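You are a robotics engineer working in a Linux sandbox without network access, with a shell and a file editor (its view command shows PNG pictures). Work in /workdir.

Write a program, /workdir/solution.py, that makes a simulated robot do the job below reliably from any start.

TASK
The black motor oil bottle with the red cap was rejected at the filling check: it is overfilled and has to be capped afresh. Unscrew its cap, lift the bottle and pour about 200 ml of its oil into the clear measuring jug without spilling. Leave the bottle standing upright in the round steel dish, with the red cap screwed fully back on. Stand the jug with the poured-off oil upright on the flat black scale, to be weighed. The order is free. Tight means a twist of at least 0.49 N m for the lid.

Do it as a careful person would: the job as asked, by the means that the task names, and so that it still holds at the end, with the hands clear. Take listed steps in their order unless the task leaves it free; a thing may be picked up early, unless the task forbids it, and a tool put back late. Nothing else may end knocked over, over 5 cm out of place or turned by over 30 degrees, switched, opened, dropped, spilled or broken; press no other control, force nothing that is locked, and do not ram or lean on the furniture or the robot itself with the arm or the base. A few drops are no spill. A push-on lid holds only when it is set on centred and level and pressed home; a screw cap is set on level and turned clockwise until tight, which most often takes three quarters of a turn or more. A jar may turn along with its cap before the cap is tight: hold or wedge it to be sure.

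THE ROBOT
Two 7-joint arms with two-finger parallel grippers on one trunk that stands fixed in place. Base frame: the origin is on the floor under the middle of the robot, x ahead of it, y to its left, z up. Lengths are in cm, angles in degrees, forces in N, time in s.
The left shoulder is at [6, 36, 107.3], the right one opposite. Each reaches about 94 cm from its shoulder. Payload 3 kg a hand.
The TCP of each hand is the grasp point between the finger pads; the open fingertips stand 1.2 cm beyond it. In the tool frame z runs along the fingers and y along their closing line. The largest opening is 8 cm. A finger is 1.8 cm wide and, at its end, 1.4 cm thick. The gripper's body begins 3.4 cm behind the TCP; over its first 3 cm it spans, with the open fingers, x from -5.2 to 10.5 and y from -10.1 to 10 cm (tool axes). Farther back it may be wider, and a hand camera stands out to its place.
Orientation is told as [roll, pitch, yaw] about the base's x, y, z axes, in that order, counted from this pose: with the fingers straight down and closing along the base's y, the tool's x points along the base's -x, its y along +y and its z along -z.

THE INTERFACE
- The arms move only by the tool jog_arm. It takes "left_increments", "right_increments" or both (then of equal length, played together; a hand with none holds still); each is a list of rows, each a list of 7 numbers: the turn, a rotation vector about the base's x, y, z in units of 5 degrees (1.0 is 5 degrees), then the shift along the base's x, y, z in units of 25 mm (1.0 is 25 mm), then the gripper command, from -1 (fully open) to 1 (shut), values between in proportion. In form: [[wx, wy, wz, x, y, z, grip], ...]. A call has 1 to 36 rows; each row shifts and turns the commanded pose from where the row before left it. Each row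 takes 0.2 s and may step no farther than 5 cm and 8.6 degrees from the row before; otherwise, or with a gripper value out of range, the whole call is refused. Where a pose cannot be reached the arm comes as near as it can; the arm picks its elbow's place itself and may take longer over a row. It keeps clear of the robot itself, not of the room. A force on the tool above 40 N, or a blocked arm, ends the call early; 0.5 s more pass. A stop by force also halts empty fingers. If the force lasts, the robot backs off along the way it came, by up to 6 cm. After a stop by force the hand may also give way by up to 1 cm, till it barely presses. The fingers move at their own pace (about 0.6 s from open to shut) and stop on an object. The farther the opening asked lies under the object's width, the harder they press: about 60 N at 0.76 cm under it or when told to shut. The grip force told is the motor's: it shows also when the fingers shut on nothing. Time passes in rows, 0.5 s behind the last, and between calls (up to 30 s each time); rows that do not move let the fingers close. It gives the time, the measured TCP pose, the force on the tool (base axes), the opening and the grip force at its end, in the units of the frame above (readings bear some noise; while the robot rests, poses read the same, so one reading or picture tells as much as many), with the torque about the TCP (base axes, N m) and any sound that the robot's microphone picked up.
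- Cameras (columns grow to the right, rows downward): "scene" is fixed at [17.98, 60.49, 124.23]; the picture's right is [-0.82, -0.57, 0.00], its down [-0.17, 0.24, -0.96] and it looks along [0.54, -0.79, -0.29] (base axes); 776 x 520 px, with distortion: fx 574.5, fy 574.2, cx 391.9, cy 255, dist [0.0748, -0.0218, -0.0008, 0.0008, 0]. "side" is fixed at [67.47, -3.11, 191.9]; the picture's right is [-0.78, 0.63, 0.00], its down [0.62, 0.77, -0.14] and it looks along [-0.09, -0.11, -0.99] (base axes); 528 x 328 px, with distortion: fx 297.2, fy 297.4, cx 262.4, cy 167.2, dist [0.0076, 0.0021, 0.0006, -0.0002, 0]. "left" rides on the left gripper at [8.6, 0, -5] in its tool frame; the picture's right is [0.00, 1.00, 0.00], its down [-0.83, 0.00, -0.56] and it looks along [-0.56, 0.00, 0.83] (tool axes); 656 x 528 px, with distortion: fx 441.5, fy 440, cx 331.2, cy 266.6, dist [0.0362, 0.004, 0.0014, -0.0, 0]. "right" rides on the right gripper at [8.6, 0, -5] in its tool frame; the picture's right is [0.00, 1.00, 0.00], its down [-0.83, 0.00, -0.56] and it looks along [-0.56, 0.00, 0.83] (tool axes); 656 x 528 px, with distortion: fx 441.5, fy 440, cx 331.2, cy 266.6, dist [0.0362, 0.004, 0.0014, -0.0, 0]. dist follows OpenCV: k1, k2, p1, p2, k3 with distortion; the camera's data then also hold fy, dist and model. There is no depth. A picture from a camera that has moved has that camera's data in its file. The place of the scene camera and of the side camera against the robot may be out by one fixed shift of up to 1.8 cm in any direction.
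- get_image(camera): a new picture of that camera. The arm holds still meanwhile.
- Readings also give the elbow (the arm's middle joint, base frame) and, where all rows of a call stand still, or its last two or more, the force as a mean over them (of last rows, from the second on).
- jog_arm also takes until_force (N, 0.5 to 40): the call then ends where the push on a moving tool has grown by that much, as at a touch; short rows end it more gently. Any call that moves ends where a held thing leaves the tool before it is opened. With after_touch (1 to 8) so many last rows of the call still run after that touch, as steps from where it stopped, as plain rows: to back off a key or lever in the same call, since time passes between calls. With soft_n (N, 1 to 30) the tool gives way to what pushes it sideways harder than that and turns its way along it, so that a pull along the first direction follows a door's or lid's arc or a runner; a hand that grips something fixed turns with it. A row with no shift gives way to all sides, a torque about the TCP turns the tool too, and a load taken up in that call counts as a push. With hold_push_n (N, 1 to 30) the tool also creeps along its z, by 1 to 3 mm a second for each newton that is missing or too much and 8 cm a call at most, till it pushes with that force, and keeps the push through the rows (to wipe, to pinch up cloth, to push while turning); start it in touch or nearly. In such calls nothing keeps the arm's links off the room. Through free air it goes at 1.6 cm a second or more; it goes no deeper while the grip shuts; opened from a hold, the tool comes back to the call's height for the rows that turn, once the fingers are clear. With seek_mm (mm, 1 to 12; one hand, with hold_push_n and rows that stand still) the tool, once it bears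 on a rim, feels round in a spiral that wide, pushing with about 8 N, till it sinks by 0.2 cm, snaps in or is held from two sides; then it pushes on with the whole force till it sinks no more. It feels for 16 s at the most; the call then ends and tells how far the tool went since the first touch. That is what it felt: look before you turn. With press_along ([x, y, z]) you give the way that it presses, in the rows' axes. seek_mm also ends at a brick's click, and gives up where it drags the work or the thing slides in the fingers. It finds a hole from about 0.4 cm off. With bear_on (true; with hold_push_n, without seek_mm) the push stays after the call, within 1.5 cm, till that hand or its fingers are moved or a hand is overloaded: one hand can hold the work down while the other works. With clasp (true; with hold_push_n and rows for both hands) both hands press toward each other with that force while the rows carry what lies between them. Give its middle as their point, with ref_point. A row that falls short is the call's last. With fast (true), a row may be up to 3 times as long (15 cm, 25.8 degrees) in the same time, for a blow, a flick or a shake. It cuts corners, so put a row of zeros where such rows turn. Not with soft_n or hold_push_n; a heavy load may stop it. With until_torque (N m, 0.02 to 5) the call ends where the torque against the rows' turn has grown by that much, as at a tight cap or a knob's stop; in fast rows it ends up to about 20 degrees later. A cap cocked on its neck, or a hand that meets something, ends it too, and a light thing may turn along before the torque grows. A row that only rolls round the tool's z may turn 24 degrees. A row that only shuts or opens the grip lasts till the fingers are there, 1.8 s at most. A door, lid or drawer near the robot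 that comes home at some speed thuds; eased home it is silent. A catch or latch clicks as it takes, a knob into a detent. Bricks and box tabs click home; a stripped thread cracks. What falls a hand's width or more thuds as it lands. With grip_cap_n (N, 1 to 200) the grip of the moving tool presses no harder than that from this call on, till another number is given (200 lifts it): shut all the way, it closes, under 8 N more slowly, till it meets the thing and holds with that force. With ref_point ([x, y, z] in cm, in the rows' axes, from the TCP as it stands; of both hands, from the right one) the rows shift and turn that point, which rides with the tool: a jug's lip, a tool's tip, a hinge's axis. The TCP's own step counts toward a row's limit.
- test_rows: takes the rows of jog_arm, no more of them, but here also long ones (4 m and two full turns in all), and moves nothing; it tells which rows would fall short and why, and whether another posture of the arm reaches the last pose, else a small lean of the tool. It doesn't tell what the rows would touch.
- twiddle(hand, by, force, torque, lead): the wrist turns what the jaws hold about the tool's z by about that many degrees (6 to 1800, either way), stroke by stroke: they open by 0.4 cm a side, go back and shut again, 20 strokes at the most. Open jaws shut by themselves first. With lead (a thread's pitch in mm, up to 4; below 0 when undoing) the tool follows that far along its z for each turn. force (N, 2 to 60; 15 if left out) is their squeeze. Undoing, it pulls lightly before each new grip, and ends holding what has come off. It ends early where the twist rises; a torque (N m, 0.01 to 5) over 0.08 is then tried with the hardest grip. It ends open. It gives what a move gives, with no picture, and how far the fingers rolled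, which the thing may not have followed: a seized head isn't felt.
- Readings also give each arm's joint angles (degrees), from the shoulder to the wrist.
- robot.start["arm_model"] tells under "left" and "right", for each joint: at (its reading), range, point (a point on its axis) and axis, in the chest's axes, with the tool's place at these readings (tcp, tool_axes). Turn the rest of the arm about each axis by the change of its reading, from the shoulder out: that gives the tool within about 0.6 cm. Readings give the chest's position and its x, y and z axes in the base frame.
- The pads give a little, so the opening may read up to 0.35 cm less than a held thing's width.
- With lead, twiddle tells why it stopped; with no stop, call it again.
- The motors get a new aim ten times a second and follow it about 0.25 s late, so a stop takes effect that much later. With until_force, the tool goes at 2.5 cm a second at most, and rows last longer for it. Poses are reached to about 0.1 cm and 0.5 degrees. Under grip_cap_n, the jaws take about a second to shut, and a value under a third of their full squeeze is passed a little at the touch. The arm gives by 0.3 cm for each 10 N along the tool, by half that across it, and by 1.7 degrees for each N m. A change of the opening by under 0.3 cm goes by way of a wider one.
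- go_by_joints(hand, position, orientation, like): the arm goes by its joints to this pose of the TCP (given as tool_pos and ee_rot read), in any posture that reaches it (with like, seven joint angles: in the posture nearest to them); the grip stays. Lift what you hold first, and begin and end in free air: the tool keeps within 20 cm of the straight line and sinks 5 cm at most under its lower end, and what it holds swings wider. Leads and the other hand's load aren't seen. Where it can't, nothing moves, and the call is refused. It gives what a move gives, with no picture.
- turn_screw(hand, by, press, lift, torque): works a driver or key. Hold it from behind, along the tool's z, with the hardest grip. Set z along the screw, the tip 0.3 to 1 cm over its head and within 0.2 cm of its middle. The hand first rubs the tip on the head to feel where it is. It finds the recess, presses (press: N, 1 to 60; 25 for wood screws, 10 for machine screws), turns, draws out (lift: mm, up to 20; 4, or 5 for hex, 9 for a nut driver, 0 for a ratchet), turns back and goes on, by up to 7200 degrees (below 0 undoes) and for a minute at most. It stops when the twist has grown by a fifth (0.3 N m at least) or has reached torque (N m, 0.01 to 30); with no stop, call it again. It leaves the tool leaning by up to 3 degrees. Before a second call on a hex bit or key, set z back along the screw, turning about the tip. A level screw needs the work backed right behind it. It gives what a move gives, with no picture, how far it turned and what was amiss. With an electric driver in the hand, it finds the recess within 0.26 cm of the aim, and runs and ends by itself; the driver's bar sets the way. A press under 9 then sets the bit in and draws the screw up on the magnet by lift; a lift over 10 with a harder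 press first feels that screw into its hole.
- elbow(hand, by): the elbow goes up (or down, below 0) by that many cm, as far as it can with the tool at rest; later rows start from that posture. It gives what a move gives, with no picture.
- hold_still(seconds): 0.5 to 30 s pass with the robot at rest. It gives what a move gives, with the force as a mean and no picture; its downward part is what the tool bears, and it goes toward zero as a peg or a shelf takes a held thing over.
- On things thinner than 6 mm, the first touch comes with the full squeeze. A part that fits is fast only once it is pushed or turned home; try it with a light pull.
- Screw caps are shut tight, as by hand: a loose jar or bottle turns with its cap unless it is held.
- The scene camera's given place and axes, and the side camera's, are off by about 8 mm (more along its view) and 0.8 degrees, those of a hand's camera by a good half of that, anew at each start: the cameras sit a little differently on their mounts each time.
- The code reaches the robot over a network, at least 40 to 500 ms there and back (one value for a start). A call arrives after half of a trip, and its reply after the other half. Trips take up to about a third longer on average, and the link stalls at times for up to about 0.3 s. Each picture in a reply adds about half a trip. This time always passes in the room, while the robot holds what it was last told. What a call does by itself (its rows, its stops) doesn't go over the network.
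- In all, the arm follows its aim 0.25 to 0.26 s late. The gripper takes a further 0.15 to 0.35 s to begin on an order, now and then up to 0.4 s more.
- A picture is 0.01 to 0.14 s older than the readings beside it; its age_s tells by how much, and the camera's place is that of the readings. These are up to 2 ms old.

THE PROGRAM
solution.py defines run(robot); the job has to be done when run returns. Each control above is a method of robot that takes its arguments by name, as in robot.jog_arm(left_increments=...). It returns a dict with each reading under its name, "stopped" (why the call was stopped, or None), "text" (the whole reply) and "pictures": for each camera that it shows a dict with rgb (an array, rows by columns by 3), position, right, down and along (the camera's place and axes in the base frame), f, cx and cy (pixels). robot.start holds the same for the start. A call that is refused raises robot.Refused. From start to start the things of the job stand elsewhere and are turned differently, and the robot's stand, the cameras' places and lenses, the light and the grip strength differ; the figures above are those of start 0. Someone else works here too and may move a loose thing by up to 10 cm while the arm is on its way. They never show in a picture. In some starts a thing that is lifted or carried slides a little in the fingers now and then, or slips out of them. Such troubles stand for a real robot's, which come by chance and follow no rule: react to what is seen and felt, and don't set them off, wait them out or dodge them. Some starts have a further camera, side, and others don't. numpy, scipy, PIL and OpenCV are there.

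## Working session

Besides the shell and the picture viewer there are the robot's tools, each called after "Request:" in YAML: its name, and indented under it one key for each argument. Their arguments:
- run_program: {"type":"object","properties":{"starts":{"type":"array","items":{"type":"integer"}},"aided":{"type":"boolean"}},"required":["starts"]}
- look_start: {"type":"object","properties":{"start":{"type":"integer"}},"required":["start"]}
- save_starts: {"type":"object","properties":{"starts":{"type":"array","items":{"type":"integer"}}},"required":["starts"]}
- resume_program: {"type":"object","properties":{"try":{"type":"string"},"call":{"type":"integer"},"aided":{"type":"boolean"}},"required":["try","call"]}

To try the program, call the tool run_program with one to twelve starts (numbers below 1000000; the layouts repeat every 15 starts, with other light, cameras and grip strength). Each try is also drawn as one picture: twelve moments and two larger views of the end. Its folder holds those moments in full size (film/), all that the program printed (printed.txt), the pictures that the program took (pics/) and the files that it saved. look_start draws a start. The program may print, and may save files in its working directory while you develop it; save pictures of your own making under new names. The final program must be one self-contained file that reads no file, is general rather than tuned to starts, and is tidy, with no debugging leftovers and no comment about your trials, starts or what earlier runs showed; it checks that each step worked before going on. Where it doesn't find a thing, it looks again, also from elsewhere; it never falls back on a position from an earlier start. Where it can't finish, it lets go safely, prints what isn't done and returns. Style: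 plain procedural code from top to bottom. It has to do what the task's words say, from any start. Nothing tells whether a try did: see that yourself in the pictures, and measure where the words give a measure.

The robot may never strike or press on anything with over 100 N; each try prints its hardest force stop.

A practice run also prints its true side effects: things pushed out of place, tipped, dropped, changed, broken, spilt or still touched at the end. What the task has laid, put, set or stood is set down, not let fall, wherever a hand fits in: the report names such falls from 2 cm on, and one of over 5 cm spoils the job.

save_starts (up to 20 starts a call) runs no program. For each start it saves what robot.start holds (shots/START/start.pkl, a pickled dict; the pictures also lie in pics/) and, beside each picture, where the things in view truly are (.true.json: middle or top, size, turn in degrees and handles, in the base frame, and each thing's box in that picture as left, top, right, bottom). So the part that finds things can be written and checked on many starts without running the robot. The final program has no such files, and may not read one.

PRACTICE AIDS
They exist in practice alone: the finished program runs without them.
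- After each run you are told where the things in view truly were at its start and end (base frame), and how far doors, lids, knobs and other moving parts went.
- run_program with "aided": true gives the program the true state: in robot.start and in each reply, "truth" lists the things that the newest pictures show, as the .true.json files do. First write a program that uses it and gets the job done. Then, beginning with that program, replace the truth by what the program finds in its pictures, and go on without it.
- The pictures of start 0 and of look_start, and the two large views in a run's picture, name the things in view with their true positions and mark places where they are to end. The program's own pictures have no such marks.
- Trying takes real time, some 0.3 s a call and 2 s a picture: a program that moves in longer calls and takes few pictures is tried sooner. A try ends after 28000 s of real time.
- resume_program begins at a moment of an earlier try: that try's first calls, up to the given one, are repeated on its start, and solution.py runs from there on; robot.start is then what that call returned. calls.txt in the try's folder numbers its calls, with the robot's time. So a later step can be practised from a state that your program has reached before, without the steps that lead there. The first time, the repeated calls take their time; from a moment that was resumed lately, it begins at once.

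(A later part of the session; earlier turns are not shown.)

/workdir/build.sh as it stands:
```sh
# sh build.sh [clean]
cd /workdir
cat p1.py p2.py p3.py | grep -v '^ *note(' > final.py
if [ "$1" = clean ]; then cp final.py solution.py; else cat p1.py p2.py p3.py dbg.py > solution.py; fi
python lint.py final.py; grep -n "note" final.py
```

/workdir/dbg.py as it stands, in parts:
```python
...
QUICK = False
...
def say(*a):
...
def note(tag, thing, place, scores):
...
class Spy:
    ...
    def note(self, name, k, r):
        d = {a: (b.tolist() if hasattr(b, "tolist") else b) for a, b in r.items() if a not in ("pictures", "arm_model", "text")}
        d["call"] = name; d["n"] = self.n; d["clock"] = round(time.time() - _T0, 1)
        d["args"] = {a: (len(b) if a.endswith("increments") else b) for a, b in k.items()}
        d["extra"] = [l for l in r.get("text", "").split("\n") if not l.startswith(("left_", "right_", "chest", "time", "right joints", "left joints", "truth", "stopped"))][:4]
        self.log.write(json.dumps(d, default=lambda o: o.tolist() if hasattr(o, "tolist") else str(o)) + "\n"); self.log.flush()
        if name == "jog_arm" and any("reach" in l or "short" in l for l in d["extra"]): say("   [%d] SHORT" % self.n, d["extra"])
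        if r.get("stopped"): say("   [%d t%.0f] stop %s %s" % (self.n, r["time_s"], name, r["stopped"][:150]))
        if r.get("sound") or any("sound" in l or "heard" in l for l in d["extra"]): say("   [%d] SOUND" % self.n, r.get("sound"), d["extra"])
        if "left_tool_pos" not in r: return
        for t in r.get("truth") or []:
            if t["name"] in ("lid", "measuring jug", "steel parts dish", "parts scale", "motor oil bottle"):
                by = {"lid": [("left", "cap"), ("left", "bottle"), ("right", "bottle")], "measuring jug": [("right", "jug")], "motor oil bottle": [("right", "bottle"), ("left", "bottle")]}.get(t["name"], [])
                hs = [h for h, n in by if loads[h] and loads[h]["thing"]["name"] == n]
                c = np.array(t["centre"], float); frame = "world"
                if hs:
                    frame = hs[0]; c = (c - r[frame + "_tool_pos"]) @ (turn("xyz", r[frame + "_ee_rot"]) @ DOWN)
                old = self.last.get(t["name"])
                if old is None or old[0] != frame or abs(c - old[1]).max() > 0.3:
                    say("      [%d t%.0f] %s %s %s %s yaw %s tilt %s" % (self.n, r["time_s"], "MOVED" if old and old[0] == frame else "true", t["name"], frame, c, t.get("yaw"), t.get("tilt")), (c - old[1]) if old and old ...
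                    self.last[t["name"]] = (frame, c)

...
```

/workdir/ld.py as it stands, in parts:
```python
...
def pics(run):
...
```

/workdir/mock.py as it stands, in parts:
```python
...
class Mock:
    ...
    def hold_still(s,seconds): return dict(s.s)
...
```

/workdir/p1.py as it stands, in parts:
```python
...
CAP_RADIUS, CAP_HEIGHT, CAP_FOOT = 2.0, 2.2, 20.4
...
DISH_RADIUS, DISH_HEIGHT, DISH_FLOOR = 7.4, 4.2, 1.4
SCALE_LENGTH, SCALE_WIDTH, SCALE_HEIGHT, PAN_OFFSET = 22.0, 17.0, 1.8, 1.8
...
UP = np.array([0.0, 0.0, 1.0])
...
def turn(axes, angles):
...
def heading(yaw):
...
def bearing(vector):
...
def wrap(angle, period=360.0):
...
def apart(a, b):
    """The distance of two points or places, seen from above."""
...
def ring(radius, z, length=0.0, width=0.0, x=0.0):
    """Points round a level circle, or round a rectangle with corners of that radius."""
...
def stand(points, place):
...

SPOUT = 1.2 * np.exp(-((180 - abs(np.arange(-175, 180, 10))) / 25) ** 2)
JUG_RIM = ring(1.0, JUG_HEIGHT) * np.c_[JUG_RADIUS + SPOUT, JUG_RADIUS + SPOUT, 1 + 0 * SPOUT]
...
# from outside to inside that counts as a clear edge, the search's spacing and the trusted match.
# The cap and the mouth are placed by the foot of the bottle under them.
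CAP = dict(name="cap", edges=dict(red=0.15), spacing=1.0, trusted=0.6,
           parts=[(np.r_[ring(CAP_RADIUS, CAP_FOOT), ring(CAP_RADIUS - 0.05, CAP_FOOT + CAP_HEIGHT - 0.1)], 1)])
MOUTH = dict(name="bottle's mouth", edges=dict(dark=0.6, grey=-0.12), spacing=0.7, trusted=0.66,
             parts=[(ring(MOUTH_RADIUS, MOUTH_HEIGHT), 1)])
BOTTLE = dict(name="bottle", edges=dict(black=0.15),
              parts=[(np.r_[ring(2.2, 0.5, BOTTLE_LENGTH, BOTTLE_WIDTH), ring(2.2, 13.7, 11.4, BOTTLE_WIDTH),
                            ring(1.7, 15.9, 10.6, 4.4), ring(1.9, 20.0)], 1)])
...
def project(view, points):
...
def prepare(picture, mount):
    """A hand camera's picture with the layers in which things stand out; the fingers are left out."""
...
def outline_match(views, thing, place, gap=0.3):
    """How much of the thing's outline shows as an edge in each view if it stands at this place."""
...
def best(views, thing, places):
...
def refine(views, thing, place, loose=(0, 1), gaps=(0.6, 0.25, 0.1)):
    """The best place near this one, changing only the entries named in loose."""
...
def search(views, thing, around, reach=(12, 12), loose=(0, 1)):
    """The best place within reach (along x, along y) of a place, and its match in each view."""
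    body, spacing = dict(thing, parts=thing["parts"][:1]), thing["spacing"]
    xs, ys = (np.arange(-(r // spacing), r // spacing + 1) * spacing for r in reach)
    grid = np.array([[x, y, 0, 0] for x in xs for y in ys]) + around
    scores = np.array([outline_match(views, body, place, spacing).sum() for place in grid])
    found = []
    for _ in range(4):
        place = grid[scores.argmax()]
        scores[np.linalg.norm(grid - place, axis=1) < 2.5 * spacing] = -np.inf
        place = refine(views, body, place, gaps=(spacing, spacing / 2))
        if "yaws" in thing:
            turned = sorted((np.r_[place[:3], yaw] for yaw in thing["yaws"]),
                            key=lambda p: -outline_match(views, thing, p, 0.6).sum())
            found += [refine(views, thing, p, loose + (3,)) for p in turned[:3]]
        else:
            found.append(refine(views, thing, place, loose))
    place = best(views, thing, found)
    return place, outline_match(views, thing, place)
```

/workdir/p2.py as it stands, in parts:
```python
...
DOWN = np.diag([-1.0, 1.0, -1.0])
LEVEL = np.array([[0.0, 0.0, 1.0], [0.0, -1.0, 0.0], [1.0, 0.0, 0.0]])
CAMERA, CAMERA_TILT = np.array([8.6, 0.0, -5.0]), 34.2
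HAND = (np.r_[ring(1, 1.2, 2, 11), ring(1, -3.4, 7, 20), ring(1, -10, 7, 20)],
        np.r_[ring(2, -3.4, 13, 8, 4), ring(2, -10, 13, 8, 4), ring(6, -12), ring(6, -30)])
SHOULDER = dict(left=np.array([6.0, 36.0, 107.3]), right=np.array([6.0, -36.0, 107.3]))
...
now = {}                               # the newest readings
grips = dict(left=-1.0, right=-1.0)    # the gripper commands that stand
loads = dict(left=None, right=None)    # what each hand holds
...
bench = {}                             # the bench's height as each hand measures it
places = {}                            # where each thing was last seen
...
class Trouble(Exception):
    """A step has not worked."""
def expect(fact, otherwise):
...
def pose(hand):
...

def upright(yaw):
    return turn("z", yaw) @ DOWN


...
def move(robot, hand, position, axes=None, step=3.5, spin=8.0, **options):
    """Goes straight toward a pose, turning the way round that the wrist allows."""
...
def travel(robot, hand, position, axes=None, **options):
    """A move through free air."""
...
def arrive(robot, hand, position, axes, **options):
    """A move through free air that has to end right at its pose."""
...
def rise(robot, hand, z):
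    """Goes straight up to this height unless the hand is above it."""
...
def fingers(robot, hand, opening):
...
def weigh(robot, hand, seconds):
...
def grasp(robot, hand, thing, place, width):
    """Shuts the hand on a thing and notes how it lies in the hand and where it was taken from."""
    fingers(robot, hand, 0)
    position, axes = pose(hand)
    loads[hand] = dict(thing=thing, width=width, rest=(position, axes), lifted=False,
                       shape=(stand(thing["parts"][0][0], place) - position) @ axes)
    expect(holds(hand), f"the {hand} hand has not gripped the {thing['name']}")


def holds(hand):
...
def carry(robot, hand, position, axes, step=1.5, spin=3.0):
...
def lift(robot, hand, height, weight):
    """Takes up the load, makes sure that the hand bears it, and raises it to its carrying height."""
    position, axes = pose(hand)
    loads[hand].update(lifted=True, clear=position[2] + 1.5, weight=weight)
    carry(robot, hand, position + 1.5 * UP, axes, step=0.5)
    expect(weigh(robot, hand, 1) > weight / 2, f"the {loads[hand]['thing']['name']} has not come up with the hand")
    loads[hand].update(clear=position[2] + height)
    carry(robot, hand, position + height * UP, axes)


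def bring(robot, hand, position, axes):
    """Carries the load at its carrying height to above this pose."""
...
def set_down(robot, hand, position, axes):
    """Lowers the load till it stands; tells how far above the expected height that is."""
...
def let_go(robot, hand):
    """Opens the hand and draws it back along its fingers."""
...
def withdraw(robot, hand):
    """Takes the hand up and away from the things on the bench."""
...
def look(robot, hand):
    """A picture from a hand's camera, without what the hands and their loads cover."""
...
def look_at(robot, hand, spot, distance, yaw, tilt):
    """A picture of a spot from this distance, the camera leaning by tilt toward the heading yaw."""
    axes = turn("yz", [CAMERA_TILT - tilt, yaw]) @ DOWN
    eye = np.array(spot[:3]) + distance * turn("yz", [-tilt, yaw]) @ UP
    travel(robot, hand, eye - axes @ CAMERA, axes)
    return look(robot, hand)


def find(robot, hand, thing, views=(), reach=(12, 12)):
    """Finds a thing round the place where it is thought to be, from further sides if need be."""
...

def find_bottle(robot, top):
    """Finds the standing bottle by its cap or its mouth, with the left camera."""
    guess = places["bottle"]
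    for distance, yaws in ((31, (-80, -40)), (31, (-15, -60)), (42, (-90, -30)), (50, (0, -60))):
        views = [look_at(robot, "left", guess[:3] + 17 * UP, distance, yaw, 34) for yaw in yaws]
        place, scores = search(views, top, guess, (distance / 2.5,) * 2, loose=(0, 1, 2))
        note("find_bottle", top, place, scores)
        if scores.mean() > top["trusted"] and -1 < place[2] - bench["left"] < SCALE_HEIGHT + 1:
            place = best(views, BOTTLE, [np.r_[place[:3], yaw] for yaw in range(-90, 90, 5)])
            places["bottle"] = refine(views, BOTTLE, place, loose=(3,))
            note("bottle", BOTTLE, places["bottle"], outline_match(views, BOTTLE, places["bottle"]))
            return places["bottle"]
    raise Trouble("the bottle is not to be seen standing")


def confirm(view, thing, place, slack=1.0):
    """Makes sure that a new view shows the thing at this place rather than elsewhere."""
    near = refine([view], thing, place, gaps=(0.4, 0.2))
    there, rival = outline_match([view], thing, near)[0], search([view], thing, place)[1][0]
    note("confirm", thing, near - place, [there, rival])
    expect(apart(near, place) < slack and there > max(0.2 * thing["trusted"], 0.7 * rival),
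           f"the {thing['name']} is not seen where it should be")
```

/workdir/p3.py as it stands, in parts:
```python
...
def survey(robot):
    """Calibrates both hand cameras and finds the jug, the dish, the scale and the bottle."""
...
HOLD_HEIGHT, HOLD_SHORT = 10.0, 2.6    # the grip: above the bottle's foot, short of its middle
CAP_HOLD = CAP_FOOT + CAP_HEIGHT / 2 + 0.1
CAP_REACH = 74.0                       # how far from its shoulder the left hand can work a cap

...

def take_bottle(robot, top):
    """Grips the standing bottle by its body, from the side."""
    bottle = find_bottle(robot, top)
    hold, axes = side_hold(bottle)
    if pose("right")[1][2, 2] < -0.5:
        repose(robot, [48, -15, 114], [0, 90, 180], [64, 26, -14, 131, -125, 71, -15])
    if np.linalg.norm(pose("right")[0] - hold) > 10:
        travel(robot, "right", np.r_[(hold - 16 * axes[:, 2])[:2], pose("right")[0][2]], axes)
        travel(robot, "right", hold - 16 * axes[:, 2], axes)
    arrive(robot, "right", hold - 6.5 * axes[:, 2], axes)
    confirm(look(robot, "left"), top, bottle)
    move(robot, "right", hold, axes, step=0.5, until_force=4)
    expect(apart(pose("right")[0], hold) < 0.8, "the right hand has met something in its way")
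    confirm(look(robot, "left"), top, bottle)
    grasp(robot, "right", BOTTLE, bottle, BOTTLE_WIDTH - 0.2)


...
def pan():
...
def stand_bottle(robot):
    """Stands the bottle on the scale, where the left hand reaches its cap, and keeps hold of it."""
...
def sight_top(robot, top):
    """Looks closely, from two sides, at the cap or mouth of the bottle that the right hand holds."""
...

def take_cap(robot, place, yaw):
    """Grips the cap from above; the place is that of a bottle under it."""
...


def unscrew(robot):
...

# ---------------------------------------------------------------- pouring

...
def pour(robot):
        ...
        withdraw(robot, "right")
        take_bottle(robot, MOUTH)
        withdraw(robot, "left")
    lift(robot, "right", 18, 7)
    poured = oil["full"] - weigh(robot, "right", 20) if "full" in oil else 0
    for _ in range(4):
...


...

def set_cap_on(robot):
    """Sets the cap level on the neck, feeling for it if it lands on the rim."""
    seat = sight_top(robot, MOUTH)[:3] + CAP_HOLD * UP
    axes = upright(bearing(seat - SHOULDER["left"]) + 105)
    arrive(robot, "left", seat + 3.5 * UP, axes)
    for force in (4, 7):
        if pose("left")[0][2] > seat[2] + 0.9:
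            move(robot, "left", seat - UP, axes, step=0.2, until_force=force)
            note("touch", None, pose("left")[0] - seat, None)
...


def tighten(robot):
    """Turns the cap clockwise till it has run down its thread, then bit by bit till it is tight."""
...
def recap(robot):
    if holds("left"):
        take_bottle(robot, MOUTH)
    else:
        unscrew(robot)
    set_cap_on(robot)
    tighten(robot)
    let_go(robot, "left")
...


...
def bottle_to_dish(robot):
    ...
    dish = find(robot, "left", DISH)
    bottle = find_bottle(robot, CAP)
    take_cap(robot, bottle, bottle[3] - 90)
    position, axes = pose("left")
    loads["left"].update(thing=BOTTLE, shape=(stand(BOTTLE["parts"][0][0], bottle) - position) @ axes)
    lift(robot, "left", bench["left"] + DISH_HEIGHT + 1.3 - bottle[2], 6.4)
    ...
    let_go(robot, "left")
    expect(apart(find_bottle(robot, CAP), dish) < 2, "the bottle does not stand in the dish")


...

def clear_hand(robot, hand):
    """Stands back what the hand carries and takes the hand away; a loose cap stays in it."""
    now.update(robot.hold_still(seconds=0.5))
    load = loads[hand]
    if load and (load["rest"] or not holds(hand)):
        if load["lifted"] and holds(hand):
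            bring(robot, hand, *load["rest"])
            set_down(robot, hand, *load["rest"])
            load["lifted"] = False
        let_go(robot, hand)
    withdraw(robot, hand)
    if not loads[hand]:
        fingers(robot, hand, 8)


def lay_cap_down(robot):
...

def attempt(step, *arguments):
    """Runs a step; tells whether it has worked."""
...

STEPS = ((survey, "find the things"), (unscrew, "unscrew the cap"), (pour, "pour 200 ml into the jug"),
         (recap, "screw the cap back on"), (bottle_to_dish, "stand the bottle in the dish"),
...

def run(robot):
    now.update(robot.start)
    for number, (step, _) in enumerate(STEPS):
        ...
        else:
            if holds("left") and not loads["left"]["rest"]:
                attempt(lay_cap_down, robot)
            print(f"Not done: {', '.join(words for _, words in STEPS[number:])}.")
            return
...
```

```bash
cd /workdir && python - <<'EOF'
def sub(f,a,b,n=1):
    s=open(f).read(); assert s.count(a)==n,(f,a,s.count(a)); open(f,'w').write(s.replace(a,b))
def between(f,a,b,new):
    s=open(f).read(); i=s.index(a); j=s.index(b,i); open(f,'w').write(s[:i]+new+s[j:])

# ---- p1
sub('p1.py','''# The cap and the mouth are placed by the foot of the bottle under them.
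CAP = dict(name="cap", edges=dict(red=0.15), spacing=1.0, trusted=0.6,
           parts=[(np.r_[ring(CAP_RADIUS, CAP_FOOT), ring(CAP_RADIUS - 0.05, CAP_FOOT + CAP_HEIGHT - 0.1)], 1)])
''','''# The cap and the mouth are placed by the foot of the bottle under them, the loose cap by its middle.
CAP = dict(name="cap", edges=dict(red=0.15), spacing=1.0, trusted=0.6,
           parts=[(CAP_SHAPE + (CAP_FOOT + CAP_HEIGHT / 2) * UP, 1)])
CAP_FLAT = dict(CAP, parts=[(CAP_SHAPE, 1)])
CAP_ON_SIDE = dict(CAP, yaws=np.arange(-180, 0, 15), parts=[(CAP_SHAPE @ turn("y", 90), 1)])
''')
sub('p1.py','''SPOUT = 1.2''','''def body(thing, place):
    return stand(thing["parts"][0][0], place)


def outside(points, spot):
    """How far a spot lies outside the outline of these points, seen from above."""
    outline = cv2.convexHull(points[:, :2].astype(np.float32))
    return -cv2.pointPolygonTest(outline, (float(spot[0]), float(spot[1])), True)


CAP_SHAPE = np.r_[ring(CAP_RADIUS, -CAP_HEIGHT / 2), ring(CAP_RADIUS - 0.05, CAP_HEIGHT / 2 - 0.1)]
SPOUT = 1.2''')
sub('p1.py','''    body, spacing = dict(thing, parts=thing["parts"][:1]), thing["spacing"]''','''    rough, spacing = dict(thing, parts=thing["parts"][:1]), thing["spacing"]''')
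sub('p1.py','outline_match(views, body, place, spacing)','outline_match(views, rough, place, spacing)')
sub('p1.py','refine(views, body, place, gaps','refine(views, rough, place, gaps')
open('p1.py','a').write('''

def shows_hollow(views, place):
    """Whether the cap that lies flat at this place shows its shaded inside rather than an even top."""
    top = stand(np.vstack([ring(radius, CAP_HEIGHT / 2) for radius in (0.4, 0.9, 1.4)]), place)
    shades = [cv2.remap(view["dark"], project(view, top)[None].astype(np.float32), None, cv2.INTER_LINEAR)
              for view in views]
    note("hollow", None, [np.ptp(shade) for shade in shades], [shade.mean() for shade in shades])
    return min(np.ptp(shade) for shade in shades) > 0.3
''')

# ---- p2
sub('p2.py','''def upright(yaw):
    return turn("z", yaw) @ DOWN
''','''def downward(yaw, lean=0):
    """Tool axes with the fingers down; a lean above 0 raises the camera's side."""
    return turn("yz", [lean, yaw]) @ DOWN
''')
sub('p2.py','''    axes = turn("yz", [CAMERA_TILT - tilt, yaw]) @ DOWN
''','''    axes = downward(yaw, CAMERA_TILT - tilt)
''')
sub('p2.py','''shape=(stand(thing["parts"][0][0], place) - position) @ axes)''','''shape=(body(thing, place) - position) @ axes)''')
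sub('p2.py','''    expect(weigh(robot, hand, 1) > weight / 2, f"the {loads[hand]['thing']['name']} has not come up with the hand")
''','''    expect(weigh(robot, hand, 1) > 0.7 * weight - 0.8,
           f"the {loads[hand]['thing']['name']} has not come up with the hand")
''')
between('p2.py','def find_bottle','def confirm','''def find_bottle(robot):
    """Finds the standing bottle with the left camera; tells whether its cap or its mouth shows."""
    guess = places["bottle"]
    for distance, yaws in ((31, (-80, -40)), (31, (-15, -60)), (42, (-90, -30)), (50, (0, -60))):
        views = [look_at(robot, "left", guess[:3] + 17 * UP, distance, yaw, 34) for yaw in yaws]
        for top in (CAP, MOUTH):
            place, scores = search(views, top, guess, (distance / 2.5,) * 2, loose=(0, 1, 2))
            note("find_bottle", top, place, scores)
            if scores.mean() > top["trusted"] and -1 < place[2] - bench["left"] < SCALE_HEIGHT + CAP_HEIGHT + 0.5:
                place = best(views, BOTTLE, [np.r_[place[:3], yaw] for yaw in range(-90, 90, 5)])
                places["bottle"] = refine(views, BOTTLE, place, loose=(3,))
                note("bottle", BOTTLE, places["bottle"], outline_match(views, BOTTLE, places["bottle"]))
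                return top
    raise Trouble("the bottle is not to be seen standing")


''')

# ---- p3
sub('p3.py','''CAP_HOLD = CAP_FOOT + CAP_HEIGHT / 2 + 0.1
''','')
sub('p3.py','''def take_bottle(robot, top):
    """Grips the standing bottle by its body, from the side."""
    bottle = find_bottle(robot, top)
    hold''','''def take_bottle(robot, top):
    """Grips the standing bottle by its body, from the side, while the left camera watches its top."""
    bottle = places["bottle"]
    hold''')
between('p3.py','def take_cap','# ---------------------------------------------------------------- pouring','''# ---------------------------------------------------------------- the cap in the left hand

def cap_hold(model, place):
    return body(model, place).mean(0) + 0.25 * UP


def take_cap(robot, model, place, axes, approach=3):
    hold = cap_hold(model, place)
    arrive(robot, "left", hold - approach * axes[:, 2], axes)
    confirm(look(robot, "left"), model, place)
    move(robot, "left", hold, axes, step=0.6, until_force=4)
    expect(np.linalg.norm(pose("left")[0] - hold) < 0.6, "the left hand has met something in its way")
    grasp(robot, "left", model, place, 2 * CAP_RADIUS - 0.15)


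def cap_spot():
    """Where the loose cap's middle is to lie: left of the scale, or left of the dish if that is in the way."""
    spot = places["scale"] + [-4, 22, CAP_HEIGHT / 2, 0]
    if apart(spot, places["dish"]) < 20:
        spot[1] = places["dish"][1] + 21
    return spot


def lay_cap(robot, lean=0):
    """Lays the cap on its spot; from a leaning hand it comes down on its edge and tips on."""
    hold, axes = cap_hold(CAP_FLAT, cap_spot()) + (UP if lean else 0), downward(-90, lean)
    loads["left"].update(rest=(hold, axes))
    bring(robot, "left", hold, axes)
    high = set_down(robot, "left", hold, axes)
    note("cap down", None, [high], None)
    loads["left"].update(lifted=False)
    let_go(robot, "left")


def open_bottle(robot):
    """Takes hold of the bottle and, if its cap is on, unscrews the cap and lays it down."""
    top = find_bottle(robot)
    take_bottle(robot, top)
    if apart(places["bottle"], SHOULDER["left"]) > CAP_REACH + 0.7:
        lift(robot, "right", 1.5 + max(pan()[2] - places["bottle"][2], 0), 6.4)
        stand_bottle(robot)
    if top is CAP:
        take_cap(robot, CAP, sight_top(robot, CAP), DOWN)
        for _ in range(3):
            now.update(robot.twiddle(hand="left", by=-540, force=40, torque=2, lead=-3))
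            if "come off" in str(now["stopped"]):
                break
        expect(holds("left") and "come off" in str(now["stopped"]), "the cap has not come off")
        travel(robot, "left", pose("left")[0] + 3 * UP, step=0.5, until_force=8)
        loads["left"].update(lifted=True, clear=pose("left")[0][2], weight=0)
        lay_cap(robot)


def sight_cap(robot, guess):
    """Looks at the loose cap from two sides; tells which of its sides is up, or None if it is not there."""
    views = [look_at(robot, "left", guess, 30, yaw, 25) for yaw in (-100, -25)]
    flat, flat_scores = search(views, CAP_FLAT, guess, (11, 11), loose=(0, 1, 2))
    side, side_scores = search(views, CAP_ON_SIDE, flat, (2, 2), loose=(0, 1, 2))
    note("flat", None, flat, flat_scores)
    note("side", None, side, side_scores)
    if max(flat_scores.mean(), side_scores.mean()) < CAP["trusted"]:
        return None
    places["cap"] = flat if flat_scores.mean() > side_scores.mean() else side
    return "wall" if places["cap"] is side else "hollow" if shows_hollow(views, flat) else "top"


def seek_cap(robot):
    """Looks along the bench for the place that is most like the cap."""
    found = []
    for y in (50, 25, 0):
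        middle = places["scale"] + [0, y, 2, 0]
        found.append(search([look_at(robot, "left", middle, 44, -90, 12)], CAP_FLAT, middle, (13, 14)))
        note("seek", None, *found[-1])
    return max(found, key=lambda fit: fit[1][0])[0]


def room(yaw):
    """How much room the left hand has when it reaches down to the loose cap at this yaw."""
    cap = places["cap"][:3]
    hand = np.vstack(HAND) @ downward(yaw).T + cap
    return min([abs(outside(body(low, places[low["name"]]), cap + y * heading(yaw + 90))) - 1
                for low in (DISH, SCALE) for y in (-3.5, 3.5)]
               + [outside(hand, tall) - 11 for tall in (places["jug"], pose("right")[0])])


def roomiest():
    return max(range(-180, 1, 15), key=room)


def pick_cap(robot, model, yaw, lean, z):
    """Picks the loose cap up and raises it to this height."""
    expect(room(yaw) > 0, "there is no room to pick the cap up")
    grips["left"] = -0.4
    take_cap(robot, model, places["cap"], downward(yaw, lean), approach=5)
    lift(robot, "left", z - pose("left")[0][2], 0)


def recover_cap(robot):
    """Holds the bottle aside and gets a stray cap back on its spot with its top up, a quarter turn at a time."""
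    rise(robot, "left", 114)
    find(robot, "left", DISH)
    lift(robot, "right", 18, 6.4)
    bring(robot, "right", SHOULDER["right"] + [62, 2, 0], turn("z", -30) @ LEVEL)
    low = bench["left"] + DISH_HEIGHT + 5
    for _ in range(7):
        up = sight_cap(robot, cap_spot()) or sight_cap(robot, seek_cap(robot))
        expect(up, "the cap is not to be seen")
        if up == "wall":
            pick_cap(robot, CAP_ON_SIDE, wrap(places["cap"][3] + 90, 180) - 90, 0, low)
            lay_cap(robot, 55)
        elif apart(places["cap"], cap_spot()) > 4:
            pick_cap(robot, CAP_FLAT, roomiest(), 0, low)
            lay_cap(robot)
        elif up == "hollow":
            pick_cap(robot, CAP_FLAT, -90, -23, low)
            lay_cap(robot, 55)
        else:
            withdraw(robot, "left")
            stand_bottle(robot)
            return
    raise Trouble("the cap does not stay top up")


''')
sub('p3.py','''        take_bottle(robot, MOUTH)
        withdraw(robot, "left")
    lift(robot, "right", 18, 7)
''','''        open_bottle(robot)
    withdraw(robot, "left")
    lift(robot, "right", 18, 6.4)
''')
between('p3.py','def set_cap_on','    arrive(robot, "left", seat + 3.5','''def set_cap_on(robot):
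    """Fetches the cap and sets it level on the neck, feeling for the neck if it lands on the rim."""
    seat = cap_hold(CAP, sight_top(robot, MOUTH))
    axes = downward(bearing(seat - SHOULDER["left"]) + 105)
    travel(robot, "left", np.r_[places["cap"][:2], pose("left")[0][2]], downward(roomiest()))
    pick_cap(robot, CAP_FLAT, roomiest(), 0, seat[2] + 3.5)
    bring(robot, "left", seat, axes)
''')
sub('p3.py','seat[2] + 0.9','seat[2] + 1.15',3)
sub('p3.py','''    if holds("left"):
        take_bottle(robot, MOUTH)
    else:
        unscrew(robot)
    set_cap_on(robot)
''','''    open_bottle(robot)
    rise(robot, "left", 114)
    if sight_cap(robot, cap_spot()) != "top" or room(roomiest()) <= 0:
        recover_cap(robot)
    rise(robot, "left", 114)
    set_cap_on(robot)
''')
sub('p3.py','''    bottle = find_bottle(robot, CAP)
    take_cap(robot, bottle, bottle[3] - 90)
''','''    expect(find_bottle(robot) is CAP, "the cap is not on the bottle")
    bottle = places["bottle"]
    take_cap(robot, CAP, bottle, downward(bottle[3] - 90))
''')
sub('p3.py','''shape=(stand(BOTTLE["parts"][0][0], bottle) - position) @ axes)''','''shape=(body(BOTTLE, bottle) - position) @ axes)''')
sub('p3.py','''    expect(apart(find_bottle(robot, CAP), dish) < 2, "the bottle does not stand in the dish")''',
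'''    expect(find_bottle(robot) is CAP and apart(places["bottle"], dish) < 2, "the bottle does not stand in the dish")''')
between('p3.py','def clear_hand(','def attempt','''def clear_hand(robot, hand):
    """Stands back what the hand carries, opens the hand and takes it away."""
    now.update(robot.hold_still(seconds=0.5))
    load = loads[hand]
    if load:
        if load["lifted"] and holds(hand):
            bring(robot, hand, *load["rest"])
            set_down(robot, hand, *load["rest"])
            load["lifted"] = False
        let_go(robot, hand)
    withdraw(robot, hand)
    fingers(robot, hand, 8)


''')
sub('p3.py','''            if holds("left") and not loads["left"]["rest"]:
                attempt(lay_cap_down, robot)
''','')
sub('p3.py','(unscrew, "unscrew the cap")','(open_bottle, "unscrew the cap")')
EOF
sh build.sh; sed -n '/^def set_cap_on/,/^def tighten/p' p3.py
```

```text
undefined set() unused {'_', 'run'} long []
347:    """Shuts the hand on a thing and notes how it lies in the hand and where it was taken from."""
def set_cap_on(robot):
    """Fetches the cap and sets it level on the neck, feeling for the neck if it lands on the rim."""
    seat = cap_hold(CAP, sight_top(robot, MOUTH))
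    axes = downward(bearing(seat - SHOULDER["left"]) + 105)
    travel(robot, "left", np.r_[places["cap"][:2], pose("left")[0][2]], downward(roomiest()))
    pick_cap(robot, CAP_FLAT, roomiest(), 0, seat[2] + 3.5)
    bring(robot, "left", seat, axes)
    arrive(robot, "left", seat + 3.5 * UP, axes)
    for force in (4, 7):
        if pose("left")[0][2] > seat[2] + 1.15:
            move(robot, "left", seat - UP, axes, step=0.2, until_force=force)
            note("touch", None, pose("left")[0] - seat, None)
    if pose("left")[0][2] > seat[2] + 1.15:
        jog(robot, "left", [(STILL, STILL)] * 5, hold_push_n=8, seek_mm=5)
        note("seek", None, pose("left")[0] - seat, None)
    expect(pose("left")[0][2] < seat[2] + 1.15, "the cap has not slid over the neck")
    loads["left"].update(lifted=False, rest=pose("left"))


def tighten(robot):
```

```bash
cd /workdir && python - <<'EOF'
def sub(f,a,b,n=1):
    s=open(f).read(); assert s.count(a)==n,(f,a,s.count(a)); open(f,'w').write(s.replace(a,b))
sub('p3.py','''def recover_cap(robot):
    """Holds the bottle aside and gets a stray cap back on its spot with its top up, a quarter turn at a time."""
    rise(robot, "left", 114)
    find(robot, "left", DISH)
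    lift(robot, "right", 18, 6.4)
    bring(robot, "right", SHOULDER["right"] + [62, 2, 0], turn("z", -30) @ LEVEL)
    low''','''def fetch_cap(robot):
    """Gets a stray cap back on its spot with its top up, tipping it by a quarter turn at a time."""
    low''')
sub('p3.py','''        else:
            withdraw(robot, "left")
            stand_bottle(robot)
            return
    raise Trouble("the cap does not stay top up")
''','''        else:
            return
    raise Trouble("the cap does not stay top up")


def ready_cap(robot):
    """Makes sure that the cap lies ready to be picked up; the bottle is held aside if it has to be fetched."""
    rise(robot, "left", 114)
    if sight_cap(robot, cap_spot()) != "top" or room(roomiest()) <= 0:
        rise(robot, "left", 114)
        find(robot, "left", DISH)
        lift(robot, "right", 18, 6.4)
        bring(robot, "right", SHOULDER["right"] + [62, 2, 0], turn("z", -30) @ LEVEL)
        fetch_cap(robot)
        withdraw(robot, "left")
        stand_bottle(robot)
    rise(robot, "left", 114)
''')
sub('p3.py','''    rise(robot, "left", 114)
    if sight_cap(robot, cap_spot()) != "top" or room(roomiest()) <= 0:
        recover_cap(robot)
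    rise(robot, "left", 114)
    set_cap_on(robot)
''','''    ready_cap(robot)
    set_cap_on(robot)
''')
sub('dbg.py','''def run(robot):
    if QUICK:''','''def cap_test(robot):
    now.update(robot.start); rng = np.random.default_rng(int(abs(robot.start["left_tool_pos"][0]) * 100))
    survey(robot); open_bottle(robot); rise(robot, "left", 114)
    lift(robot, "right", 18, 6.4)
    bring(robot, "right", SHOULDER["right"] + [62, 2, 0], turn("z", -30) @ LEVEL)
    for k in range(TESTS):
        up = sight_cap(robot, cap_spot()); say("==== TEST", k, up)
        if up != "top": break
        if k == 0:
            pick_cap(robot, CAP_FLAT, -90, -23, 90); lay_cap(robot, 55)
        else:
            pick_cap(robot, CAP_FLAT, -90, 0, 100)
            s = places["scale"]
            carry(robot, "left", np.r_[s[0] + rng.uniform(-1, 3), s[1] + rng.uniform(0, 30), rng.uniform(95, 106)], downward(-90, rng.uniform(-45, 0)), 3, 6)
            fingers(robot, "left", 8); loads["left"] = None; weigh(robot, "left", 3); rise(robot, "left", 114)
        if not any(attempt(fetch_cap, robot) or attempt(clear_hand, robot, "left") and False for _ in range(2)): break
    withdraw(robot, "left"); stand_bottle(robot)
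    say("==== RECAP")
    ready_cap(robot); set_cap_on(robot); tighten(robot); let_go(robot, "left"); let_go(robot, "right")


TESTS = 3
_run = cap_test


def run(robot):
    if QUICK:''')
sub('dbg.py','''if old is None or old[0] != frame or abs(c - old[1]).max() > 0.3:''','''if old is None or old[0] != frame or abs(c - old[1]).max() > 0.3 or (t["name"] == "lid" and abs((t.get("tilt") or 0) - old[2]) > 20):''')
sub('dbg.py','''self.last[t["name"]] = (frame, c)''','''self.last[t["name"]] = (frame, c, t.get("tilt") or 0)''')
EOF
sh build.sh; python - <<'EOF'
# smoke test of the new vision/geometry code on stored pictures of the fallen cap
import ld,numpy as np,pickle,sys,time
P=type(sys)('P'); exec(open('p1.py').read()+open('p2.py').read()+open('p3.py').read(),P.__dict__); P.note=lambda *a:print(a[0],*[np.round(x,2) for x in a[2:] if x is not None])
M,B=pickle.load(open('v/M_016_start109.pkl','rb'))
ps={p['n']:p for p in ld.pics('016_start109')}
g=np.array([68,26,81.3,0.])
for n,p in ps.items():
    if p['hand']=='left' and 190<n<250:
        v=P.prepare(p,M['left']); uv=P.project(v,g[None,:3])[0]
        if 20<uv[0]<630 and 20<uv[1]<370:
            t=time.time(); f,fs=P.search([v],P.CAP_FLAT,g,(11,11)); s,ss=P.search([v],P.CAP_ON_SIDE,f,(2,2)); print(n,f.round(1),fs.round(2),s.round(1),ss.round(2),P.shows_hollow([v],f),round(time.time()-t,1))
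P.places.update(cap=np.array([67.6,26.8,81.3,0]),dish=np.array([74.9,31.8,80.2,0]),scale=np.array([75,0,80.2,0]),jug=np.array([72,-20,80.2,0]))
P.now.update(right_tool_pos=[68,-34,110],right_ee_rot=[0,90,150])
print([(y,round(P.room(y),1)) for y in range(-180,1,15)],P.cap_spot())
EOF
```

```text
undefined set() unused {'run', '_'} long []
347:    """Shuts the hand on a thing and notes how it lies in the hand and where it was taken from."""
hollow [1.11] [-4.48]
222 [67.7 27.  81.3  0. ] [0.97] [  67.8   27.    81.3 -130. ] [0.94] True 0.5
hollow [1.25] [-4.64]
232 [67.7 27.  81.3  0. ] [0.95] [  67.7   27.    81.3 -142.9] [0.89] True 0.4
hollow [1.01] [-4.5]
235 [67.7 27.  81.3  0. ] [0.94] [  67.6   27.    81.3 -136. ] [0.94] True 0.4
hollow [1.02] [-5.07]
238 [67.6 26.8 81.3  0. ] [0.68] [ 67.7  26.5  81.3 -49.4] [0.57] True 0.4
[(-180, -0.9), (-165, -0.0), (-150, 0.9), (-135, 0.5), (-120, -0.4), (-105, -0.7), (-90, 0.1), (-75, 0.7), (-60, 1.0), (-45, 0.9), (-30, 0.5), (-15, -0.2), (0, -0.9)] [71.  52.8 81.3  0. ]
```

```bash
cd /workdir && python - <<'EOF'
def sub(f,a,b,n=1):
    s=open(f).read(); assert s.count(a)==n,(f,a,s.count(a)); open(f,'w').write(s.replace(a,b))
sub('p3.py','''    return min([abs(outside(body(low, places[low["name"]]), cap + y * heading(yaw + 90))) - 1
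                for low in (DISH, SCALE) for y in (-3.5, 3.5)]
               + [outside(hand, tall) - 11 for tall in (places["jug"], pose("right")[0])])
''','''    gaps = [outside(hand, tall) - 11 for tall in (places["jug"], pose("right")[0])]
    for low in (body(DISH, places["dish"]), body(SCALE, places["scale"])):
        gaps += [np.sign(outside(low, cap)) * outside(low, cap + y * heading(yaw + 90)) - 1 for y in (-3.5, 3.5)]
    return min(gaps)
''')
EOF
sh build.sh
```

```text
undefined set() unused {'run', '_'} long []
347:    """Shuts the hand on a thing and notes how it lies in the hand and where it was taken from."""
```

Request:
run_program:
  starts: [49,50,54]
  aided: true

```text
start 49: the program crashed; ended at 898 s after 484 calls; force stops 0; side effects: oil bottle is still touched; oil bottle/cap is still touched; oil bottle/cap was dropped, not set down; picture: runs/017_start49/film.png
truly, at the start (base frame, cm): motor oil bottle middle [77.0, 0.0, 92.9], turned 0.0 degrees; measuring jug middle [72.0, -21.2, 87.2], turned -102.0 degrees; parts dish top [74.9, 31.8, 81.4], turned 172.0 degrees; parts scale pan top [76.8, 0.0, 81.8], turned -90.0 degrees; lid middle [77.0, 0.0, 103.3], turned 0.0 degrees
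truly, at the end (base frame, cm): motor oil bottle middle [72.4, 2.3, 93.4], turned 0.0 degrees; measuring jug middle [72.0, -21.2, 87.2], turned -102.0 degrees; parts dish top [74.9, 31.8, 81.4], turned 172.0 degrees; lid middle [73.5, 2.0, 103.9], turned 39.0 degrees; parts scale middle [75.0, 0.0, 80.9], turned -90.0 degrees; battery pack latch middle [94.5, 10.0, 83.1], turned to -0.0 degrees (shut 0.0, open 14.0); gearbox cover middle [94.7, -1.1, 80.7], turned -86.0 degrees; steel parts dish middle [74.9, 31.8, 82.1], turned 172.0 degrees; battery pack middle [100.0, 10.0, 82.2], turned -90.0 degrees; blue rag middle [96.6, 20.8, 80.3], its own corners [[89.4, 26.4, 80.3], [91.4, 13.6, 80.3], [104.0, 15.2, 80.5], [102.1, 28.0, 80.4]], 100% lying open; grease brush middle [98.0, -21.0, 80.8], turned 2.0 degrees; piston middle [102.0, -16.0, 82.3], turned -70.0 degrees; carburettor float bowl middle [105.0, -8.0, 81.3], turned -78.0 degrees; new spark plug middle [94.0, 29.7, 81.0], turned -82.0 degrees; used spark plug middle [94.0, 34.9, 81.0], turned -102.0 degrees
truly, parts that move: parts scale tare button slides from 0 (shut) to 2 (open) mm: -0 at the start, -0 to -0 on the way, -0 at the end; crankshaft turns from 0 (shut) to 360 (open) degrees: 0 at the start, 0 to 0 on the way, 0 at the end; battery pack latch turns from 0 (shut) to 14 (open) degrees: -0 at the start, -0 to -0 on the way, -0 at the end
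fetch_cap: the cap has slipped out of the fingers
Traceback (most recent call last):
  File "solution.py", line 1054, in run
    _run(Spy(robot)); print("CLOCK", round(time.time() - _T0), now["time_s"])
    ~~~~^^^^^^^^^^^^
  File "solution.py", line 1042, in cap_test
    ready_cap(robot); set_cap_on(robot); tighten(robot); let_go(robot, "left"); let_go(robot, "right")
                                         ~~~~~~~^^^^^^^
  File "solution.py", line 845, in tighten
    expect(np.mean(twists[-2:]) > TIGHT - 0.1, "the cap has not come tight")
    ~~~~~~^^^^^^^^^^^^^^^^^^^^^^^^^^^^^^^^^^^^^^^^^^^^^^^^^^^^^^^^^^^^^^^^^^
  File "solution.py", line 275, in expect
    raise Trouble(otherwise)
<run_path>.Trouble: the cap has not come tight

start 50: the program crashed; ended at 162 s after 77 calls; force stops 0; side effects: oil bottle is still touched; picture: runs/017_start50/film.png
truly, at the start (base frame, cm): motor oil bottle middle [72.0, 5.0, 92.9], turned 0.0 degrees; measuring jug middle [72.0, -28.8, 87.2], turned 110.0 degrees; parts dish top [65.5, 46.4, 81.4], turned -78.0 degrees; parts scale pan top [71.8, 5.0, 81.8], turned -90.0 degrees; lid middle [72.0, 5.0, 103.3], turned 0.0 degrees
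truly, at the end (base frame, cm): motor oil bottle middle [71.4, 5.2, 103.7], turned 4.0 degrees; measuring jug middle [72.0, -28.8, 87.2], turned 110.0 degrees; parts dish top [65.5, 46.4, 81.4], turned -78.0 degrees; parts scale pan top [71.8, 5.0, 81.8], turned -90.0 degrees; parts scale middle [70.0, 5.0, 80.9], turned -90.0 degrees; lid middle [66.0, 67.3, 81.1], turned -90.0 degrees; battery pack latch middle [89.5, 15.0, 83.1], turned to -0.0 degrees (shut 0.0, open 14.0); gearbox cover middle [89.7, 3.9, 80.7], turned -86.0 degrees; steel parts dish middle [65.5, 46.4, 82.1], turned -78.0 degrees; battery pack middle [95.0, 15.0, 82.2], turned -90.0 degrees; piston middle [97.0, -11.0, 82.3], turned -70.0 degrees; long engine bolt middle [88.9, 54.0, 80.8], turned -80.0 degrees; blue rag middle [91.7, 25.8, 80.3], its own corners [[84.4, 31.4, 80.3], [86.4, 18.6, 80.3], [99.0, 20.2, 80.5], [97.1, 33.0, 80.4]], 100% lying open; grease brush middle [93.0, -16.0, 80.8], turned 2.0 degrees; carburettor float bowl middle [100.0, -3.0, 81.3], turned -78.0 degrees
truly, parts that move: crankshaft turns from 0 (shut) to 360 (open) degrees: 0 at the start, 0 to 0 on the way, 0 at the end; engine spark plug turns from 0 (shut) to 360 (open) degrees: 0 at the start, 0 to 0 on the way, 0 at the end; parts scale tare button slides from 0 (shut) to 2 (open) mm: -0 at the start, -0 to -0 on the way, -0 at the end; battery pack latch turns from 0 (shut) to 14 (open) degrees: -0 at the start, -0 to -0 on the way, -0 at the end
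Traceback (most recent call last):
  File "solution.py", line 1054, in run
    _run(Spy(robot)); print("CLOCK", round(time.time() - _T0), now["time_s"])
    ~~~~^^^^^^^^^^^^
  File "solution.py", line 1027, in cap_test
    lift(robot, "right", 18, 6.4)
    ~~~~^^^^^^^^^^^^^^^^^^^^^^^^^
  File "solution.py", line 374, in lift
    carry(robot, hand, position + height * UP, axes)
    ~~~~~^^^^^^^^^^^^^^^^^^^^^^^^^^^^^^^^^^^^^^^^^^^
  File "solution.py", line 362, in carry
    expect(holds(hand), f"the {loads[hand]['thing']['name']} has slipped out of the fingers")
    ~~~~~~^^^^^^^^^^^^^^^^^^^^^^^^^^^^^^^^^^^^^^^^^^^^^^^^^^^^^^^^^^^^^^^^^^^^^^^^^^^^^^^^^^^
  File "solution.py", line 275, in expect
    raise Trouble(otherwise)
<run_path>.Trouble: the bottle has slipped out of the fingers

start 54: the program crashed; ended at 775 s after 440 calls; force stops 0; side effects: oil bottle is still touched; oil bottle/cap was dropped, not set down; picture: runs/017_start54/film.png
truly, at the start (base frame, cm): motor oil bottle middle [67.0, 5.0, 92.9], turned 0.0 degrees; measuring jug middle [60.5, -43.6, 87.2], turned -11.0 degrees; parts dish top [64.0, 32.2, 81.4], turned -88.0 degrees; parts scale pan top [66.8, 5.0, 81.8], turned -90.0 degrees; lid middle [67.0, 5.0, 103.3], turned 0.0 degrees; steel parts dish middle [64.0, 32.2, 82.1], turned -88.0 degrees; parts scale middle [65.0, 5.0, 80.9], turned -90.0 degrees; parts scale tare button middle [56.4, -0.5, 81.9], slid to -0.0 (shut 0.0, open 0.2)
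truly, at the end (base frame, cm): motor oil bottle middle [70.1, -35.1, 111.1], turned -30.0 degrees; measuring jug middle [60.5, -43.6, 87.2], turned -11.0 degrees; parts scale pan top [66.8, 5.0, 81.8], turned -90.0 degrees; lid middle [75.4, 4.2, 82.9], turned -1.0 degrees; parts scale middle [65.0, 5.0, 80.9], turned -90.0 degrees; battery pack latch middle [84.5, 15.0, 83.1], turned to -0.0 degrees (shut 0.0, open 14.0); gearbox cover middle [84.7, 3.9, 80.7], turned -86.0 degrees; parts scale tare button middle [56.4, -0.5, 81.9], slid to -0.0 (shut 0.0, open 0.2); battery pack middle [90.0, 15.0, 82.2], turned -90.0 degrees; piston middle [92.0, -11.0, 82.3], turned -70.0 degrees; carburettor float bowl middle [95.0, -3.0, 81.3], turned -78.0 degrees; blue rag middle [86.6, 25.8, 80.3], its own corners [[79.4, 31.4, 80.3], [81.4, 18.6, 80.3], [94.0, 20.2, 80.5], [92.1, 33.0, 80.4]], 100% lying open; grey hose middle [83.4, -50.8, 84.4]; steel parts dish middle [64.0, 32.2, 82.1], turned -87.0 degrees; crankshaft middle [76.4, -67.8, 106.3], turned to 0.0 degrees (shut 0.0, open 360.0); grease brush middle [88.0, -16.0, 80.8], turned 2.0 degrees
truly, parts that move: parts scale tare button slides from 0 (shut) to 2 (open) mm: -0 at the start, -0 to -0 on the way, -0 at the end; battery pack latch turns from 0 (shut) to 14 (open) degrees: -0 at the start, -0 to -0 on the way, -0 at the end; vice jaw slides from 0 (shut) to 60 (open) mm: 36 at the start, 36 to 36 on the way, 36 at the end; vice handle turns from 0 (shut) to 5400 (open) degrees: 3240 at the start, 3240 to 3240 on the way, 3240 at the end; contact arm of the spark plug tester turns from 0 (shut) to 108 (open) degrees: 108 at the start, 108 to 108 on the way, 108 at the end; ultrasonic cleaner lid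 turns from 0 (shut) to 105 (open) degrees: -0 at the start, -0 to -0 on the way, -0 at the end; crankshaft turns from 0 (shut) to 360 (open) degrees: 0 at the start, 0 to 0 on the way, 0 at the end
fetch_cap: the left hand has met something in its way
fetch_cap: the cap is not to be seen
fetch_cap: there is no room to pick the cap up
Traceback (most recent call last):
  File "solution.py", line 1054, in run
    _run(Spy(robot)); print("CLOCK", round(time.time() - _T0), now["time_s"])
    ~~~~^^^^^^^^^^^^
  File "solution.py", line 1042, in cap_test
    ready_cap(robot); set_cap_on(robot); tighten(robot); let_go(robot, "left"); let_go(robot, "right")
    ~~~~~~~~~^^^^^^^
  File "solution.py", line 719, in ready_cap
    fetch_cap(robot)
    ~~~~~~~~~^^^^^^^
  File "solution.py", line 701, in fetch_cap
    pick_cap(robot, CAP_FLAT, roomiest(), 0, low)
    ~~~~~~~~^^^^^^^^^^^^^^^^^^^^^^^^^^^^^^^^^^^^^
  File "solution.py", line 685, in pick_cap
    expect(room(yaw) > 0, "there is no room to pick the cap up")
    ~~~~~~^^^^^^^^^^^^^^^^^^^^^^^^^^^^^^^^^^^^^^^^^^^^^^^^^^^^^^
  File "solution.py", line 275, in expect
    raise Trouble(otherwise)
<run_path>.Trouble: there is no room to pick the cap up
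```

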